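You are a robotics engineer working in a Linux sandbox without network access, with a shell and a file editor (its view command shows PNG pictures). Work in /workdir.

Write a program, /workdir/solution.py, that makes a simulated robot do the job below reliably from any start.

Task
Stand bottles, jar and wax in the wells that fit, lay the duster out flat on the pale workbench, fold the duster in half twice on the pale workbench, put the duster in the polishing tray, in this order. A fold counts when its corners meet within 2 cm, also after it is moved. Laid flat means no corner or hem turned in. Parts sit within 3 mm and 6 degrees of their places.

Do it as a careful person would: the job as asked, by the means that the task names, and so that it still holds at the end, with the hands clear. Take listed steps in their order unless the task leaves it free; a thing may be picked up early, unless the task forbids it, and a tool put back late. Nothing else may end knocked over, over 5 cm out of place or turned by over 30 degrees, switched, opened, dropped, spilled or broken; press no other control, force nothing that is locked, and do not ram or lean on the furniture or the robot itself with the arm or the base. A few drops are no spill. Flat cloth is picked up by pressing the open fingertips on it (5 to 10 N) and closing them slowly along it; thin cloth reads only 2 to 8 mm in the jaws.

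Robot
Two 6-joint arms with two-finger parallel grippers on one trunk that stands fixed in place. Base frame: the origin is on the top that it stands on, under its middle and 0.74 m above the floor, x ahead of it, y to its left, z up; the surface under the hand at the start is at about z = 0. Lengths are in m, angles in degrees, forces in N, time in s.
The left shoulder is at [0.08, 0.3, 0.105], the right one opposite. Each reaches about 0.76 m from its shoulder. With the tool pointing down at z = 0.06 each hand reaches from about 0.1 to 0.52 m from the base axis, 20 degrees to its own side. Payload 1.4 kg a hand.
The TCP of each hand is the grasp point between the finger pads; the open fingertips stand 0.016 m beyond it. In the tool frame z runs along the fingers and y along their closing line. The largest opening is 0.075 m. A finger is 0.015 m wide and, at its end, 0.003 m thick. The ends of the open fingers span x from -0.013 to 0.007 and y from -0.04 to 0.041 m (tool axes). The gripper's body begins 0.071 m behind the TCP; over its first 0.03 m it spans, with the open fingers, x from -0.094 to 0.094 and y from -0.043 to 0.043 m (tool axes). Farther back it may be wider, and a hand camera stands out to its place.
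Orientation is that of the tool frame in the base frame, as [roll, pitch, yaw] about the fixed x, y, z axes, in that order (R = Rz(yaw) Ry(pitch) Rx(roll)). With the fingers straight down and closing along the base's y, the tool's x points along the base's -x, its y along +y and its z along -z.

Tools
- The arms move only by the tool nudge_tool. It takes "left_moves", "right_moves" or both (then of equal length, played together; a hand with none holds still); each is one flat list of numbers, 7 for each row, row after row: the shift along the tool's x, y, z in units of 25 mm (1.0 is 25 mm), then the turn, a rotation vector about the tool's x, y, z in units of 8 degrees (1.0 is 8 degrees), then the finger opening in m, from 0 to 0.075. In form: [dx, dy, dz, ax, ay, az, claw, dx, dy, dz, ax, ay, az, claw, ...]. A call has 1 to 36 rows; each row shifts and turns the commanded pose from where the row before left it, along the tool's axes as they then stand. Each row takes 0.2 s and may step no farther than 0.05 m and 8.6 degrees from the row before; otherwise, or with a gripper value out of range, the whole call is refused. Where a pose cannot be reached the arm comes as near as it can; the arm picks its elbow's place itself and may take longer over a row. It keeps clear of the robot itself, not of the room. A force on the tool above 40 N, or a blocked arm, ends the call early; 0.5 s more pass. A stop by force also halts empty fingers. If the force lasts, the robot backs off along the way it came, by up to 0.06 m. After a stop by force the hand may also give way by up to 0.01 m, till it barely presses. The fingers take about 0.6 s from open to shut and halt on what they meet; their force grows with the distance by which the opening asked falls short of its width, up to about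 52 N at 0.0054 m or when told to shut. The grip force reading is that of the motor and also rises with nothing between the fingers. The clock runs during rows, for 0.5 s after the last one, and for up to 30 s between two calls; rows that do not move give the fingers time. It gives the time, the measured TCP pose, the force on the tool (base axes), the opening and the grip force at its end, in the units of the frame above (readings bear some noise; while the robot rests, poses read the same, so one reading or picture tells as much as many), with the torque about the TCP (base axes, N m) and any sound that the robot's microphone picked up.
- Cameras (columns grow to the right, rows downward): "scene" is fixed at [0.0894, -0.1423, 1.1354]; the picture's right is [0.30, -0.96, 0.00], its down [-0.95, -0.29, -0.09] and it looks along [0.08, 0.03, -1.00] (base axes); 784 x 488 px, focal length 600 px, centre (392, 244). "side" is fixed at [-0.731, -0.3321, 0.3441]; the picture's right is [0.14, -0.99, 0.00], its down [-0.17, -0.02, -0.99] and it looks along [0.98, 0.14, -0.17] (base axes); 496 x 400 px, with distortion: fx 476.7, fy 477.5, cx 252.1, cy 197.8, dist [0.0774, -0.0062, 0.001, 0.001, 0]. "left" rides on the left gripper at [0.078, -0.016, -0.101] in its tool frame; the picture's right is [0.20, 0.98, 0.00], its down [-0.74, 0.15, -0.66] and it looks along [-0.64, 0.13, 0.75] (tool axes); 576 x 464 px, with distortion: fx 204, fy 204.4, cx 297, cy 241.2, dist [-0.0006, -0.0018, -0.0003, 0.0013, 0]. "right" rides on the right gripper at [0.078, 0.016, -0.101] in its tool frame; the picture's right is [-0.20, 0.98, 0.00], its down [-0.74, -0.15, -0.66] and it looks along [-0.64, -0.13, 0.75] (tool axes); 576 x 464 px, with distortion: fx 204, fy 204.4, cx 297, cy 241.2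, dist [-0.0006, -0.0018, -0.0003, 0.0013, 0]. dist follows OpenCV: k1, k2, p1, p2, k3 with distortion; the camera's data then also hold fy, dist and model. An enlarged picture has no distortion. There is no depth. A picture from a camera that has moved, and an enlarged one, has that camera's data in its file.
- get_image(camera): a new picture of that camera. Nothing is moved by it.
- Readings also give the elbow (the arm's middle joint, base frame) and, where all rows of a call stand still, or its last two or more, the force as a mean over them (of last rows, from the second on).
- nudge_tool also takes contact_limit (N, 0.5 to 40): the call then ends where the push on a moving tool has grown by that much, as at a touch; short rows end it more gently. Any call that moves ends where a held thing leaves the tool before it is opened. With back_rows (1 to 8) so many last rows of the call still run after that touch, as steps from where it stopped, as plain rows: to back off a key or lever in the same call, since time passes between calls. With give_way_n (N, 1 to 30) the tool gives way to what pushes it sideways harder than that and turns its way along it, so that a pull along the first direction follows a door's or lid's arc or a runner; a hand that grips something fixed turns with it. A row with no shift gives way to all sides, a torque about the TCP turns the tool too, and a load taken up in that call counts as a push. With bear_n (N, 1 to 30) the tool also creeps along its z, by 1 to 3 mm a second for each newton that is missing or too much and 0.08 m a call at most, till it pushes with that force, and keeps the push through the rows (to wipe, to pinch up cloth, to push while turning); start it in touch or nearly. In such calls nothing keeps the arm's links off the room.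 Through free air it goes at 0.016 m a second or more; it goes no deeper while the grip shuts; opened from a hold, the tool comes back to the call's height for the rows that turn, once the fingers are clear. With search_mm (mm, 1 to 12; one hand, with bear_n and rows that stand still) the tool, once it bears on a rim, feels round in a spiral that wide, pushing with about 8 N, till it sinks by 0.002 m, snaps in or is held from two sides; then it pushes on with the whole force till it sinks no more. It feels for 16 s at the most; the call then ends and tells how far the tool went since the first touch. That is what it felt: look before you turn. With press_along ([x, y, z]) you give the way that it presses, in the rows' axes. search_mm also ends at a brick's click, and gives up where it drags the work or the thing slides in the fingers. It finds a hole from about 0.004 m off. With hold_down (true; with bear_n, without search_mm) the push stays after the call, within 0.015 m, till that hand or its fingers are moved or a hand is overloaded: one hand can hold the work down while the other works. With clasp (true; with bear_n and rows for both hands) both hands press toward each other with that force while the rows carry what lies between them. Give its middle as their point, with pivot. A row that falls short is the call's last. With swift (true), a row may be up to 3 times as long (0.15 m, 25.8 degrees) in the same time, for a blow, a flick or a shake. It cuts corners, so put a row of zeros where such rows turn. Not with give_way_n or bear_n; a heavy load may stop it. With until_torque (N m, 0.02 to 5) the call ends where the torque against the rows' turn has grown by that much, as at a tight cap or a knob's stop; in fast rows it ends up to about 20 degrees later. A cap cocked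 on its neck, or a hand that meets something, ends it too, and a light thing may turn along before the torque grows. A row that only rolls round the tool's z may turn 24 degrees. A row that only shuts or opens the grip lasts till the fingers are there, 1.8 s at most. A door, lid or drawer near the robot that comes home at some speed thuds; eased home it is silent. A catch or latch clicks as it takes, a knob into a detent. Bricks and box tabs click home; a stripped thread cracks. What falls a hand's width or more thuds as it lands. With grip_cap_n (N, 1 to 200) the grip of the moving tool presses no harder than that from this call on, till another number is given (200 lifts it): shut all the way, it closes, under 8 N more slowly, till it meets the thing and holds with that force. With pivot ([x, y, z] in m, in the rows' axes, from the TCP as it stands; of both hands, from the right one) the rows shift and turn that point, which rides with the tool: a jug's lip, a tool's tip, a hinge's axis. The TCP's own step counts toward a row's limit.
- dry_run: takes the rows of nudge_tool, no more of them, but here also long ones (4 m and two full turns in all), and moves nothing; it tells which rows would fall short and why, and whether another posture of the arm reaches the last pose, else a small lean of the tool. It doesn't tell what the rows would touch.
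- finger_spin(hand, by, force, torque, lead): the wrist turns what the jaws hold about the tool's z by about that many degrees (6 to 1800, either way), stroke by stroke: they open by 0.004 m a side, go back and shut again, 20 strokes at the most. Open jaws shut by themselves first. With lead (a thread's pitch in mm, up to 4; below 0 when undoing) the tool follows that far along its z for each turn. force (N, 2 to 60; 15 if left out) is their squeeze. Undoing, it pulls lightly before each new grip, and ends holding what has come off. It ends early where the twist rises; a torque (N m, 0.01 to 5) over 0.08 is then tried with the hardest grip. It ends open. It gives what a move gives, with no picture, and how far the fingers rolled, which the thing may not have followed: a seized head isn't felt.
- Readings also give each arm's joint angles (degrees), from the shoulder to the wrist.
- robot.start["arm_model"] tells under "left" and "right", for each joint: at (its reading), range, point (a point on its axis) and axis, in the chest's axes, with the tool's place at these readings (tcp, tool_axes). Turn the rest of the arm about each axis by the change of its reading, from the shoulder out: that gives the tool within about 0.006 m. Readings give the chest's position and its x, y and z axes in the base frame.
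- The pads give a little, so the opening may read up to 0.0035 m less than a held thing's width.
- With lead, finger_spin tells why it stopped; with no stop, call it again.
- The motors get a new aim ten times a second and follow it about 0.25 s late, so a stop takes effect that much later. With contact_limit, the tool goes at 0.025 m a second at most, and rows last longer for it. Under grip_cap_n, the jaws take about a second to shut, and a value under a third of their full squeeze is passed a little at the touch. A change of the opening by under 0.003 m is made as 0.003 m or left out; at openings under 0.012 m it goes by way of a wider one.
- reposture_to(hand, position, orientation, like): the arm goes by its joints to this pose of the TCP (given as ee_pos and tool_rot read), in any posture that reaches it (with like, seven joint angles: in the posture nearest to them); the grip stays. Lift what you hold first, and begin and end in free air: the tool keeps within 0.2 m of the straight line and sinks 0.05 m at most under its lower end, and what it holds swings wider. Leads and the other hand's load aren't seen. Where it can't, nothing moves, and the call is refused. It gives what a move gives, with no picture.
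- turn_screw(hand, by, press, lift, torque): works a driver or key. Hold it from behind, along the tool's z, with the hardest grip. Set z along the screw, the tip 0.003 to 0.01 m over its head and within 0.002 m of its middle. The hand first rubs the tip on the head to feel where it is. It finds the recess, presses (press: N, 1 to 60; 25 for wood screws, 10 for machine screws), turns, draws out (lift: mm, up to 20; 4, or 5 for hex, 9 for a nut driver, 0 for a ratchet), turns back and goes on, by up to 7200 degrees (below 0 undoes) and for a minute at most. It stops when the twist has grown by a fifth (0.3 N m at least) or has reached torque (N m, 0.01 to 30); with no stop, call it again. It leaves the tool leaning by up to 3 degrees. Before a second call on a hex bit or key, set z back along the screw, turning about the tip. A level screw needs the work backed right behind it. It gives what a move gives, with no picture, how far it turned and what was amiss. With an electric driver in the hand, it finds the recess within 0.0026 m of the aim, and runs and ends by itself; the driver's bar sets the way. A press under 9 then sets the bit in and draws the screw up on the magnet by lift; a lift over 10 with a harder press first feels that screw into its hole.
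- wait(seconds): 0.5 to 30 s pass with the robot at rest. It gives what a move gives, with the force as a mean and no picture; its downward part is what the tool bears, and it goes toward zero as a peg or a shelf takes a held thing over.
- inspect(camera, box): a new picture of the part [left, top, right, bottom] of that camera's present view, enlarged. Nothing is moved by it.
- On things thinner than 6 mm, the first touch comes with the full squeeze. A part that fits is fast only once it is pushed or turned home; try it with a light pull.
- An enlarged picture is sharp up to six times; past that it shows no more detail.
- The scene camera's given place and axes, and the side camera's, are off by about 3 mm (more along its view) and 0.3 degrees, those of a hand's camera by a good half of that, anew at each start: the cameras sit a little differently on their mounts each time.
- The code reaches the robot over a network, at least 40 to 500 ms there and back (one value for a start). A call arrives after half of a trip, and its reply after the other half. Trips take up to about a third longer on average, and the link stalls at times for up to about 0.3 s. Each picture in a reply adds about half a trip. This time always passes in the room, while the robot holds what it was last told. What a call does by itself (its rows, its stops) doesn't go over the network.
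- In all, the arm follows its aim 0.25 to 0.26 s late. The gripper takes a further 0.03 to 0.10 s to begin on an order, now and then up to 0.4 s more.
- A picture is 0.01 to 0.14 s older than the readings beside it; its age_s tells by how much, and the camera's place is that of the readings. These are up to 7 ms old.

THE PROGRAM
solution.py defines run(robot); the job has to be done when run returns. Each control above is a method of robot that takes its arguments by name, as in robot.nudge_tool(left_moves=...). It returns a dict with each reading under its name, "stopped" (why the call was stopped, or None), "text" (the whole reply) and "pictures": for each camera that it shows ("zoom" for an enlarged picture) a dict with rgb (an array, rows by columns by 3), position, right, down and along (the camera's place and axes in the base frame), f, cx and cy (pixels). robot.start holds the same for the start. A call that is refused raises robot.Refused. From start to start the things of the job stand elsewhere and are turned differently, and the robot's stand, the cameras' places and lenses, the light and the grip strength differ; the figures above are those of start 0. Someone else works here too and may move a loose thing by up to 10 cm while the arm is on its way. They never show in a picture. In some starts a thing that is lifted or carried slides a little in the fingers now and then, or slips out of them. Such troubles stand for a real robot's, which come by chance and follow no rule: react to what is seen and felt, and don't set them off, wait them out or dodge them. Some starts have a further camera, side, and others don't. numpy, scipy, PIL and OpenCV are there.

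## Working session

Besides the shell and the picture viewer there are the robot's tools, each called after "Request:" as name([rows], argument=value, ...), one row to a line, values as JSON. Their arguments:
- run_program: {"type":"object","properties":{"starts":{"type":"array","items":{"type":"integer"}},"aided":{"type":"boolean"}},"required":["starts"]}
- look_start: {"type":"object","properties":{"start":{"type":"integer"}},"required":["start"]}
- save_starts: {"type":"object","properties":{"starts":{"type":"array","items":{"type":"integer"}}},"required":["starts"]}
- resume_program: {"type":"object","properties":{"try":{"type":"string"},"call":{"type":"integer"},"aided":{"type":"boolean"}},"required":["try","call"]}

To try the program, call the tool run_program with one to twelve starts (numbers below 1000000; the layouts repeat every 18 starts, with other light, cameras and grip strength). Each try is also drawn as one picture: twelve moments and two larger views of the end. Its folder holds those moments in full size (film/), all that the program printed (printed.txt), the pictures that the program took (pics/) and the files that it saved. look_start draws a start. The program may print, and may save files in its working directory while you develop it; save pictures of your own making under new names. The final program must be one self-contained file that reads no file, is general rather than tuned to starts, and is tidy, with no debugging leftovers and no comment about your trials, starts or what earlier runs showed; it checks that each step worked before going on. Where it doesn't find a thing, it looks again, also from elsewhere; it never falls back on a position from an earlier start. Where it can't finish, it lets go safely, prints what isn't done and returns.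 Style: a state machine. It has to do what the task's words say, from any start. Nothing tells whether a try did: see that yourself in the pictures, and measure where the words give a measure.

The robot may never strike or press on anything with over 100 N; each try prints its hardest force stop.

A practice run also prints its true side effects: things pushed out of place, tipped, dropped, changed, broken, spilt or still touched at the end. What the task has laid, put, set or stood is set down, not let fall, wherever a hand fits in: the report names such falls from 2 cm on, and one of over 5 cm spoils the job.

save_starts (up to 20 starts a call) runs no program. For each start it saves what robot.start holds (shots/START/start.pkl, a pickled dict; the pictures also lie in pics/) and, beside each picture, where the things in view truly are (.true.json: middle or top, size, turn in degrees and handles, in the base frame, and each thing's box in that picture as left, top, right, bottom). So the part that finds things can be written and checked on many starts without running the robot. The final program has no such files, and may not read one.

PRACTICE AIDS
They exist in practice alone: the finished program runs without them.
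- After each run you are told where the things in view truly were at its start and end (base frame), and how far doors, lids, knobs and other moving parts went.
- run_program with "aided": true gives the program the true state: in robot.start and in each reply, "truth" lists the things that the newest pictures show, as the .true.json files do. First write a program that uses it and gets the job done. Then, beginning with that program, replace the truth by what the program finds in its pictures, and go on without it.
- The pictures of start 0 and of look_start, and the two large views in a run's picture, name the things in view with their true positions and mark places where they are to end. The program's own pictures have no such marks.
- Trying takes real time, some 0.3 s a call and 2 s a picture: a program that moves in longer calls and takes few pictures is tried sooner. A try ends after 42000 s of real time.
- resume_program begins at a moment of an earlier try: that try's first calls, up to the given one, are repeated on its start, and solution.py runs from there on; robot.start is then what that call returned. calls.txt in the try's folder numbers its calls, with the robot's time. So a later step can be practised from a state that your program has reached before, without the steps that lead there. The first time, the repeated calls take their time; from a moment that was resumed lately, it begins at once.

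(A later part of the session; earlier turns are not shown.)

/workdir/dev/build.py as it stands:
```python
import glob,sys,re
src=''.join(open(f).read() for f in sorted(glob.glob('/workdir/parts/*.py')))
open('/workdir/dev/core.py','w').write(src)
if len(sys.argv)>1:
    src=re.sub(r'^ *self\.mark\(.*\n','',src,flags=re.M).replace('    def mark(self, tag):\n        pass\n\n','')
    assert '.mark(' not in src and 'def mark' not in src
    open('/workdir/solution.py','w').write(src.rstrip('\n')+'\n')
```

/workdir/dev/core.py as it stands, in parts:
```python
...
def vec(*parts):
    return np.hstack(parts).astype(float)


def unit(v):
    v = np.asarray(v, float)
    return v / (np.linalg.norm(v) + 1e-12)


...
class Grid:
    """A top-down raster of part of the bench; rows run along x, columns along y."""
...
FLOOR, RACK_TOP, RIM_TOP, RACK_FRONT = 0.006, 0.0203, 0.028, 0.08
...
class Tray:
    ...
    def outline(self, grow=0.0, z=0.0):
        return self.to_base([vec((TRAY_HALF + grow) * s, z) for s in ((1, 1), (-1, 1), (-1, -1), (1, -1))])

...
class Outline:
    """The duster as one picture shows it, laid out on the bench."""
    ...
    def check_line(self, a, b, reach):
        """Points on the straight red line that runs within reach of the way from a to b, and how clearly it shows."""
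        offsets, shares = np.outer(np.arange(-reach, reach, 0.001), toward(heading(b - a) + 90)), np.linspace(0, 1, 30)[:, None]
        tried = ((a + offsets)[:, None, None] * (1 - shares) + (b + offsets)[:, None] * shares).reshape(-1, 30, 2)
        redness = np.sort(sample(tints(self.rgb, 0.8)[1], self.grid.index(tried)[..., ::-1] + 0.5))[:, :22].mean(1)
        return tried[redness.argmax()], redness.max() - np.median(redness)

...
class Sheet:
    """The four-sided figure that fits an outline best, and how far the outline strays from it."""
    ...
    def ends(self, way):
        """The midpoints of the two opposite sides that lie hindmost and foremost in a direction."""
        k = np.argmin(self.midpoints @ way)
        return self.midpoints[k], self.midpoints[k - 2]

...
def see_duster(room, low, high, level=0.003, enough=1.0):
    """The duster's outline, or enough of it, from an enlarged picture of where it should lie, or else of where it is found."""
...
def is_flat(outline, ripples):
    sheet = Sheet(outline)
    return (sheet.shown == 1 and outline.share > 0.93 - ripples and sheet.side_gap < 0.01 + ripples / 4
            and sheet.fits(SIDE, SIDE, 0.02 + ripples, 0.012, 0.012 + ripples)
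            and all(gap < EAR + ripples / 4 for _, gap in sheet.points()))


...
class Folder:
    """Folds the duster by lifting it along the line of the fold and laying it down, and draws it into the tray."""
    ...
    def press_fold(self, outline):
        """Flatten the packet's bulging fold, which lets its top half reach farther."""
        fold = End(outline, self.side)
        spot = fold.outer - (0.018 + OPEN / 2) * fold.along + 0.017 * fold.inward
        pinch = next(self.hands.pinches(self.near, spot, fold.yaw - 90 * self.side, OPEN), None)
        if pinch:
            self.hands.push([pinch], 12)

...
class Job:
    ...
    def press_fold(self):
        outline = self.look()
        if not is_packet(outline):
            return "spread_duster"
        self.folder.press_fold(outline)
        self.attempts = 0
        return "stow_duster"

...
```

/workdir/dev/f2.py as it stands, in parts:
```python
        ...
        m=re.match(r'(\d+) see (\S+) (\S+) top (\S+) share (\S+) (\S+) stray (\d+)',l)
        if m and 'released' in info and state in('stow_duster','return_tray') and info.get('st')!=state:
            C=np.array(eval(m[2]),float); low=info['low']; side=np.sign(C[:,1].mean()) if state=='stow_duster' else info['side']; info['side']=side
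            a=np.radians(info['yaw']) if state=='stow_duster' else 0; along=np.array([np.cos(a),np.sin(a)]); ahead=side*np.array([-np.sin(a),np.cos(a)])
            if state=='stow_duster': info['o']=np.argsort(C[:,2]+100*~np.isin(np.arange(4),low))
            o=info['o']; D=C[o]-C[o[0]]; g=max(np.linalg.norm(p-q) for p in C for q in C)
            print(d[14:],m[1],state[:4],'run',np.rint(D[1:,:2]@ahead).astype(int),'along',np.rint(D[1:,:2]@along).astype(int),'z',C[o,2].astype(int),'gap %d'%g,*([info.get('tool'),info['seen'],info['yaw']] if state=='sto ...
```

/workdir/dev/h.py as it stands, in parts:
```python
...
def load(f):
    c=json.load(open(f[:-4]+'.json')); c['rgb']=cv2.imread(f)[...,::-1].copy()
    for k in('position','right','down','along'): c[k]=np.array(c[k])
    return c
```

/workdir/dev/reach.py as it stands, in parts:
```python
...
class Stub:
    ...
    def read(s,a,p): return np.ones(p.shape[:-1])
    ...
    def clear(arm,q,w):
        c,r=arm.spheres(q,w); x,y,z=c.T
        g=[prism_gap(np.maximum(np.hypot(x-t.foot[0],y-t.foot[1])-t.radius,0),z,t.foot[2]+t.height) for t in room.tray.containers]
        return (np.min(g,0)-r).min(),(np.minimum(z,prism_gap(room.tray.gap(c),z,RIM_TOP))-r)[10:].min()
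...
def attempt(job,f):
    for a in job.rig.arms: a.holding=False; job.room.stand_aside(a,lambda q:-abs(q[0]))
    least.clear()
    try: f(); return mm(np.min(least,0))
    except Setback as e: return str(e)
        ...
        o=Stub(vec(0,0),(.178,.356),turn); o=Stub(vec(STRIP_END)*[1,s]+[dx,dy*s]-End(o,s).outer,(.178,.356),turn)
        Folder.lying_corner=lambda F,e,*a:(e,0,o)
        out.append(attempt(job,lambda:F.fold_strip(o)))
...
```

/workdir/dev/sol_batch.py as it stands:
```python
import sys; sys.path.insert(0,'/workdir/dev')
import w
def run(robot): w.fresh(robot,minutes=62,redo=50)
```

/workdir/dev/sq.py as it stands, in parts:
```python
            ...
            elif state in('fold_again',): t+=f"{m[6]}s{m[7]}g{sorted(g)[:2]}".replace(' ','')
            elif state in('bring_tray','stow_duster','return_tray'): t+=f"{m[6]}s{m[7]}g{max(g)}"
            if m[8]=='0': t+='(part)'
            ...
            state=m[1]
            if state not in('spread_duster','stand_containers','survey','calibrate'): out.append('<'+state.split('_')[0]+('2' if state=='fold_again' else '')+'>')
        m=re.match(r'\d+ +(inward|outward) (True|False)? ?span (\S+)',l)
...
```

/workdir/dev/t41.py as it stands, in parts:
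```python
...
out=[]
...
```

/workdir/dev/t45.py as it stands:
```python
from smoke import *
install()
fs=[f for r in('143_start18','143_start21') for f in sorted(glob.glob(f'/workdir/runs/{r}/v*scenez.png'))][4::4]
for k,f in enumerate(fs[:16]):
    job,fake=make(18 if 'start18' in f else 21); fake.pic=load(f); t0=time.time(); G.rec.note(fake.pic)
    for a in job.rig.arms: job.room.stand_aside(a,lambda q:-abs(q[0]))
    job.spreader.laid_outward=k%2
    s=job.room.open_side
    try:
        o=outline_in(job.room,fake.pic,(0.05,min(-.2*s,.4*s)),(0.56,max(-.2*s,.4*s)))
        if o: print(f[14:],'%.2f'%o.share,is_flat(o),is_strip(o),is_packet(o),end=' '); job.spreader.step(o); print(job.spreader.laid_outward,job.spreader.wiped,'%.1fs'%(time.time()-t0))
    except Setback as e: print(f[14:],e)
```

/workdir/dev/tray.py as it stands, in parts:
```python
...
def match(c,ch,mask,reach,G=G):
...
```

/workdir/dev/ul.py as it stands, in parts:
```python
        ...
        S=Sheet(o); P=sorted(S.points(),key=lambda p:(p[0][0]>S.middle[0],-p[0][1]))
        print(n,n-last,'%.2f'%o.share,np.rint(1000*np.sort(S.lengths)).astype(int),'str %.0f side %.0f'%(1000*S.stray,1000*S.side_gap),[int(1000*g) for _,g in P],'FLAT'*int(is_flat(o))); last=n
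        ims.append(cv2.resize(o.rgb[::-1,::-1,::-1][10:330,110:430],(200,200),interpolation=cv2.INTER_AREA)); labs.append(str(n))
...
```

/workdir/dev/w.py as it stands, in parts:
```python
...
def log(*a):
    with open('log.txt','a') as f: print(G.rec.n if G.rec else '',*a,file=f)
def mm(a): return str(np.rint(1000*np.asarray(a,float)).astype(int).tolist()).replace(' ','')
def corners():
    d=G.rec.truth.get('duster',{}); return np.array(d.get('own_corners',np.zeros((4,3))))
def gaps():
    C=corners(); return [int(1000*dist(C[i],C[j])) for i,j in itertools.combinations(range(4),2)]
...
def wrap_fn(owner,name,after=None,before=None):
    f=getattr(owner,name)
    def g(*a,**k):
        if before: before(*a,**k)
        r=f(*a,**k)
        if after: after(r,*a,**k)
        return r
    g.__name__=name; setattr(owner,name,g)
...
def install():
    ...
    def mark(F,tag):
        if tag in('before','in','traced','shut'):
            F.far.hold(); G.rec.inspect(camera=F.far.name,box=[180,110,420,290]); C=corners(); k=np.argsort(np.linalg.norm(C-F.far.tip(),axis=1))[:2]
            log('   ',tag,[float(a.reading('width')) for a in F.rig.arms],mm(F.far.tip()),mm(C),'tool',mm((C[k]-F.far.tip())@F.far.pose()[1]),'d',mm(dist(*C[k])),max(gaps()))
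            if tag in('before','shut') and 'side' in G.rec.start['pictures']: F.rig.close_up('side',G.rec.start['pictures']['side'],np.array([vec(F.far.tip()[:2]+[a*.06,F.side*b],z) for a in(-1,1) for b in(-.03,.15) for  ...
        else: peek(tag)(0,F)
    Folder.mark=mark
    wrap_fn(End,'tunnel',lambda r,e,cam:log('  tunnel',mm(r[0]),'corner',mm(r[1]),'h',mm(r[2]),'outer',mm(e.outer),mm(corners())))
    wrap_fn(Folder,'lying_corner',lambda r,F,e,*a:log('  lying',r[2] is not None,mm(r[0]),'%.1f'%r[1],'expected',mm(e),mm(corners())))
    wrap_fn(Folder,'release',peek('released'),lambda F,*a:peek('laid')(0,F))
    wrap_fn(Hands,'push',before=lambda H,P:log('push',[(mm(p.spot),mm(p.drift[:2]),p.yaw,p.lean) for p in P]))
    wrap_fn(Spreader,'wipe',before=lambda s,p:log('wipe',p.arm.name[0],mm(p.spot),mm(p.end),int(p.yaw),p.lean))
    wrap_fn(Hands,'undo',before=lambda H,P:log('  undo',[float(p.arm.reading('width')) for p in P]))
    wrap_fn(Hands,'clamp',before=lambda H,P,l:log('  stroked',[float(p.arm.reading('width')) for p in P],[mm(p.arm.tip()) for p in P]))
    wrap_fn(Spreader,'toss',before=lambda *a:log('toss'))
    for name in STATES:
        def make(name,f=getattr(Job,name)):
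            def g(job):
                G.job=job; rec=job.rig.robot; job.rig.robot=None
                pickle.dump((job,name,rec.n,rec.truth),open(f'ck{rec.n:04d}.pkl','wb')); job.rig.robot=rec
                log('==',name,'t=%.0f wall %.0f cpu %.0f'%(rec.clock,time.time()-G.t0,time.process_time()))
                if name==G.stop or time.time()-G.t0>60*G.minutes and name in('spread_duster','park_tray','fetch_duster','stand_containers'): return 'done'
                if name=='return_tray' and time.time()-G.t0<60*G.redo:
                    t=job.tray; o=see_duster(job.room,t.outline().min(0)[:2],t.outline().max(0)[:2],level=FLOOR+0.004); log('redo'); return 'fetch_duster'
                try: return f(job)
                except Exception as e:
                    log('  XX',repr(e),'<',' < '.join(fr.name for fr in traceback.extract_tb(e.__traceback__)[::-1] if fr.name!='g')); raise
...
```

```bash
cd /workdir; cat > dev/e52.py <<'EOF'
from ed import *
import re
f='/workdir/dev/w.py'; s=open(f).read()
s=s.replace("""    wrap_fn(Folder,'lying_corner',lambda r,F,e,*a:log('  lying',r[2] is not None,mm(r[0]),'%.1f'%r[1],'expected',mm(e),mm(corners())))""",
"""    wrap_fn(Folder,'lying_end',lambda r,F,e,*a:log('  lying',r[0] is not e,mm(r[0]),'%.1f'%r[1],'expected',mm(e),mm(corners())))
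    wrap_fn(Folder,'closed_corner',lambda r,F,e:log('  closed',mm(r[0]),'expected',mm(e.inner),mm(corners())))
    wrap_fn(core,'corners_meet',lambda r,*a:log('  meet',r,max(gaps())))""")
s=s.replace("""                    t=job.tray; o=see_duster(job.room,t.outline().min(0)[:2],t.outline().max(0)[:2],level=FLOOR+0.004); log('redo'); return 'fetch_duster'""",
"""                    log('redo'); return 'fetch_duster'""")
open(f,'w').write(s)
f='/workdir/dev/reach.py'; s=open(f).read()
s=s.replace("Folder.lying_corner=lambda F,e,*a:(e,0,o)","Folder.lying_end=lambda F,e,*a:(e,0); Folder.closed_corner=lambda F,e:(e.inner,o)")
s+="""      print('   press',[attempt(job,lambda:F.press_fold(Stub(vec(.27+dx,(.01+dy)*s),(.178,.178),t))) for dx,dy,t in T*[.03,.03,10]])
"""
s=s.replace("least.clear()\n    try: f(); return mm(np.min(least,0))","least.clear()\n    try: f(); return mm(np.min(least,0)) if least else 'nothing'")
open(f,'w').write(s)
for f in('/workdir/dev/ul.py','/workdir/dev/t45.py'):
    s=open(f).read(); open(f,'w').write(s.replace('is_flat(o)','is_flat(o,0)'))
f='/workdir/dev/sq.py'; s=open(f).read()
s=s.replace("('bring_tray','stow_duster','return_tray')","('press_fold','stow_duster','check_tray','return_tray')")
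s=s.replace("out.append('<'+state.split('_')[0]+('2' if state=='fold_again' else '')+'>')","out.append('<'+{'fold_again':'fold2','check_tray':'TRAY'}.get(state,state.split('_')[0])+'>')")
s=s.replace("        if re.match(r'\\d+ toss',l)","        if re.match(r'\\d+ +meet False',l): out.append('REJ')\n        if re.match(r'\\d+ redo',l): out.append('REDO')\n        if re.match(r'\\d+ toss',l)")
open(f,'w').write(s)
f='/workdir/dev/f2.py'; s=open(f).read()
s=s.replace("state in('stow_duster','return_tray')","state in('press_fold','stow_duster','check_tray')")
s=s.replace("side=np.sign(C[:,1].mean()) if state=='stow_duster' else info['side']","side=np.sign(C[:,1].mean()) if state=='press_fold' else info['side']")
s=s.replace("a=np.radians(info['yaw']) if state=='stow_duster' else 0","a=np.radians(info['yaw']) if state!='check_tray' else 0")
s=s.replace("if state=='stow_duster': info['o']","if state=='press_fold': info['o']")
s=s.replace("if state=='stow_duster' else []),m[6]","if state=='press_fold' else []),m[6]")
open(f,'w').write(s)
EOF
cd dev; python3 e52.py; cd ..; python3 dev/build.py; dev/py dev/reach.py; dev/py dev/t45.py; cat dev/smoke.py
```

```text
9 1 90 gx 0.316 ['[56,12,34,10]', '[51,12,34,10]', '[45,12,34,10]', '[56,12,34,10]', '[56,12,34,10]', '[50,12,34,9]', '[55,12,34,10]']
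   fold ['[43,12,28,6]', '[41,12,25,6]', '[21,12,28,6]', '[41,12,28,6]', '[46,12,25,6]', '[41,12,28,6]', '[46,12,28,6]']
   align ['[198,66,251,10]', '[196,77,254,13]', '[203,77,249,13]'] ['[161,77,228,13]', '[147,77,233,13]', '[158,77,224,13]']
   press ['[81,66,170,9]', '[143,78,214,9]', '[23,55,135,7]', '[77,61,171,6]', '[93,77,176,9]', '[119,64,192,7]', '[61,57,154,6]']
0 -1 -90 gx 0.244 ['[31,12,34,9]', '[31,12,34,10]', '[31,12,14,10]', '[17,12,34,9]', '[31,12,34,6]', '[31,12,34,9]', '[31,12,34,9]']
   fold ['[51,12,28,6]', '[67,12,25,6]', '[32,12,28,6]', '[14,12,28,6]', '[79,12,25,6]', '[29,12,28,6]', '[44,12,28,6]']
   align ['[180,77,251,19]', '[182,77,249,13]', '[179,77,254,13]'] ['[135,77,228,13]', '[126,77,224,13]', '[145,77,233,13]']
   press ['[47,66,170,9]', '[56,69,181,4]', '[41,57,154,6]', '[26,64,192,7]', '[96,69,153,10]', '[18,61,171,6]', '[66,55,135,7]']
143_start18/v0307_scenez.png 0.83 False False False False [] 1.2s
143_start18/v0387_scenez.png 0.97 False False False 0 [(array([ 0.532, -0.2  ]), np.float64(0.014358495503548252))] 0.4s
143_start18/v0445_scenez.png 0.98 False False False False [] 1.1s
143_start18/v0510_scenez.png 0.98 False False False 0 [(array([ 0.493, -0.193]), np.float64(0.01415653283426613))] 0.4s
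143_start18/v0579_scenez.png 0.96 True False False False [] 1.1s
143_start18/v0666_scenez.png 0.67 False False False False [] 1.1s
143_start18/v0735_scenez.png 0.71 False False False False [] 1.1s
143_start18/v0786_scenez.png 0.97 True False False True [] 1.1s
143_start18/v0826_scenez.png 0.47 False False False False [] 1.5s
from w import *
from t12 import setup
from scipy.spatial.transform import Rotation as Ro
class Fake:
    Refused=RuntimeError
    def __init__(s,st):
        s.start=st; s.rep=dict(st); s.pic=st['pictures']['scene']; s.thick=0.0019; s.rows=0
        s.pose={n:(np.array(st[n+'_ee_pos']),Ro.from_euler('xyz',st[n+'_tool_rot'],degrees=True).as_matrix()) for n in('left','right')}
    def nudge_tool(s,**k):
        s.rep=dict(s.rep,stopped=None,text='',truth=None)
        for n in('left','right'):
            p,R=s.pose[n]
            for r in np.reshape(k.get(n+'_moves',[]),(-1,7)):
                lim=3 if k.get('swift') else 1; s.rows+=1
                assert np.linalg.norm(r[:3])*.025<=.05*lim and np.linalg.norm(r[3:6])*8<=8.6*lim and 0<=r[6]<=.075,r
                p=p+R@r[:3]*.025; R=R@rot(r[3:6]*8); s.rep[n+'_width']=max(r[6],s.thick)
            s.pose[n]=p,R; s.rep[n+'_ee_pos']=p; s.rep[n+'_tool_rot']=Ro.from_matrix(R).as_euler('xyz',degrees=True)
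        return s.rep
    def wait(s,**k): return s.rep
    def get_image(s,camera,**k): return {'pictures':{camera:s.start['pictures'].get(camera,s.pic) if camera!='scene' else s.pic},'truth':s.pic.get('truth')}
    def inspect(s,**k): return {'pictures':{'zoom':s.pic},'truth':s.pic.get('truth')}
def make(s,parked=True):
    os.makedirs('/tmp/off',exist_ok=True); os.chdir('/tmp/off')
    rig,tray,room,T=setup(s); fake=Fake(rig.robot.start); G.rec=QuietRec(fake,save=False); job=Job(G.rec); job.tray.put(vec(tray.middle,tray.yaw))
    job.tray.find_containers(rig.scene); job.room.survey(rig.scene); job.room.open_side=room.open_side
    for a in job.rig.arms: a.calibrated=True
    P=job.room.grid.places(); job.room.bare|=(abs(P[...,1])<0.55)&(P[...,0]<job.room.front); job.room.survey(rig.scene)
    if parked:
        for t in job.tray.containers: t.foot=job.tray.well(t)
        job.tray.put(vec(0.28,-0.295*room.open_side,tray.yaw+wrap(90-tray.yaw,180))); job.spreader=Spreader(job.hands)
    return job,fake
if __name__=='__main__':
    install()
    if 'e' in sys.argv[1]:
        job,fake=make(9,False); Container.fit_top=lambda t,c,l,top:(top[:2],1)
        for k in range(4):
            e=next_errand(job.room); fake.thick=2*e.thing.radius; e.run(); e.thing.foot=job.tray.well(e.thing)
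    if 'f' in sys.argv[1]:
      for s in range(36):
        job,fake=make(s); t0=time.time(); room=job.room
        try:
            o=search_duster(room); o=outline_in(room,fake.pic,o.rim.min(0)-.05,o.rim.max(0)+.05,level=0.015); job.spreader.toss(o)
            pts=patch((0.1,min(-0.17*room.open_side,0.3*room.open_side)),(0.55,max(-0.17*room.open_side,0.3*room.open_side))); room.clear_view(pts)
            cover=in_picture(fake.pic,project(fake.pic,patch((0.11,-0.17),(0.5,0.22),15))).mean()
            print(s,'ok %.1fs'%(time.time()-t0),[room.hidden(a,a.motor_joints(),pts).mean().round(2) for a in job.rig.arms],cover)
        except Setback as e: print(s,e)
    if 's' in sys.argv[1]:
        for f in [f for r in('029','037','038','039','040','041') for f in sorted(glob.glob(f'/workdir/runs/{r}_start9/v*scenez.png'))][::2]:
            job,fake=make(9); fake.pic=load(f); t0=time.time(); G.rec.note(fake.pic)
            for a in job.rig.arms: job.room.stand_aside(a,lambda q:-abs(q[0]))
            try: o=outline_in(job.room,fake.pic,(0.05,-0.2),(0.56,0.4)); job.spreader.step(o); print(f[14:],'%.2f'%o.share,'%.1fs'%(time.time()-t0))
            except Setback as e: print(f[14:],e)
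```

```bash
cd /workdir; cat > dev/t55.py <<'EOF'
from h import *
from core import *
import re
for d in sorted(glob.glob('/workdir/runs/14[345]_start*')):
    if not os.path.exists(d+'/log.txt'): continue
    L=open(d+'/log.txt').read().split('\n')
    for i,l in enumerate(L):
        if '== fold_once' in l:
            m=[re.match(r'(\d+) see',x) for x in L[i:i+6]]; m=[x for x in m if x]
            if not m: continue
            n=int(m[0][1]); fs=glob.glob(d+'/v%04d_scenez.png'%n)
            if not fs: continue
            cam=load(fs[0]); g=Grid((0.07,-0.3),(0.6,0.42),0.0015)
            try: o=Outline(cam,g,np.ones(g.shape,bool),np.zeros(cam['rgb'].shape[:2],np.uint8))
            except Setback: continue
            C=np.array(cam['truth']['duster']['own_corners'])[:,:2] if isinstance(cam['truth'],dict) else np.array([t for t in cam['truth'] if t['name']=='duster'][0]['own_corners'])[:,:2]
            S=Sheet(o); right,left=S.ends(vec(0,1)); along=unit(left-right); off=S.middle-C.mean(0)
            out=[]
            for end,way in((left,-along),(right,along)):
                line,c=o.check_line(end+0.015*way,end+0.08*way,0.014)
                out.append((np.rint(1000*(line[0]-end)).astype(int).tolist(),round(float(c),2)))
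            print(d[14:],n,out,np.rint(1000*S.lengths))
EOF
dev/py dev/t55.py 2>&1 | tail -30
```

```text
143_start18 787 [([-3, -15], 0.09), ([-6, 15], 0.09)] [352. 346. 353. 349.]
143_start19 501 [([-1, -15], 0.09), ([-2, 15], 0.09)] [352. 348. 353. 353.]
143_start20 396 [([-8, -14], 0.1), ([-3, 15], 0.1)] [353. 349. 349. 350.]
143_start21 433 [([-3, -15], 0.09), ([-6, 15], 0.09)] [353. 349. 352. 346.]
143_start23 372 [([-3, -15], 0.08), ([-2, 15], 0.08)] [348. 355. 350. 350.]
143_start23 568 [([-3, -15], 0.08), ([-5, 15], 0.09)] [345. 354. 353. 350.]
143_start32 382 [([-3, -15], 0.09), ([-2, 15], 0.08)] [345. 351. 352. 347.]
143_start32 522 [([-5, -15], 0.09), ([-7, 15], 0.09)] [352. 353. 351. 350.]
143_start35 384 [([-5, -15], 0.08), ([-6, 15], 0.08)] [353. 347. 351. 344.]
143_start40 594 [([-6, -15], 0.09), ([-4, 15], 0.09)] [349. 354. 346. 354.]
```

```bash
cd /workdir; python3 dev/build.py; cp dev/sol_batch.py solution.py; cp -r parts parts_old22
```

```text
(no output)
```

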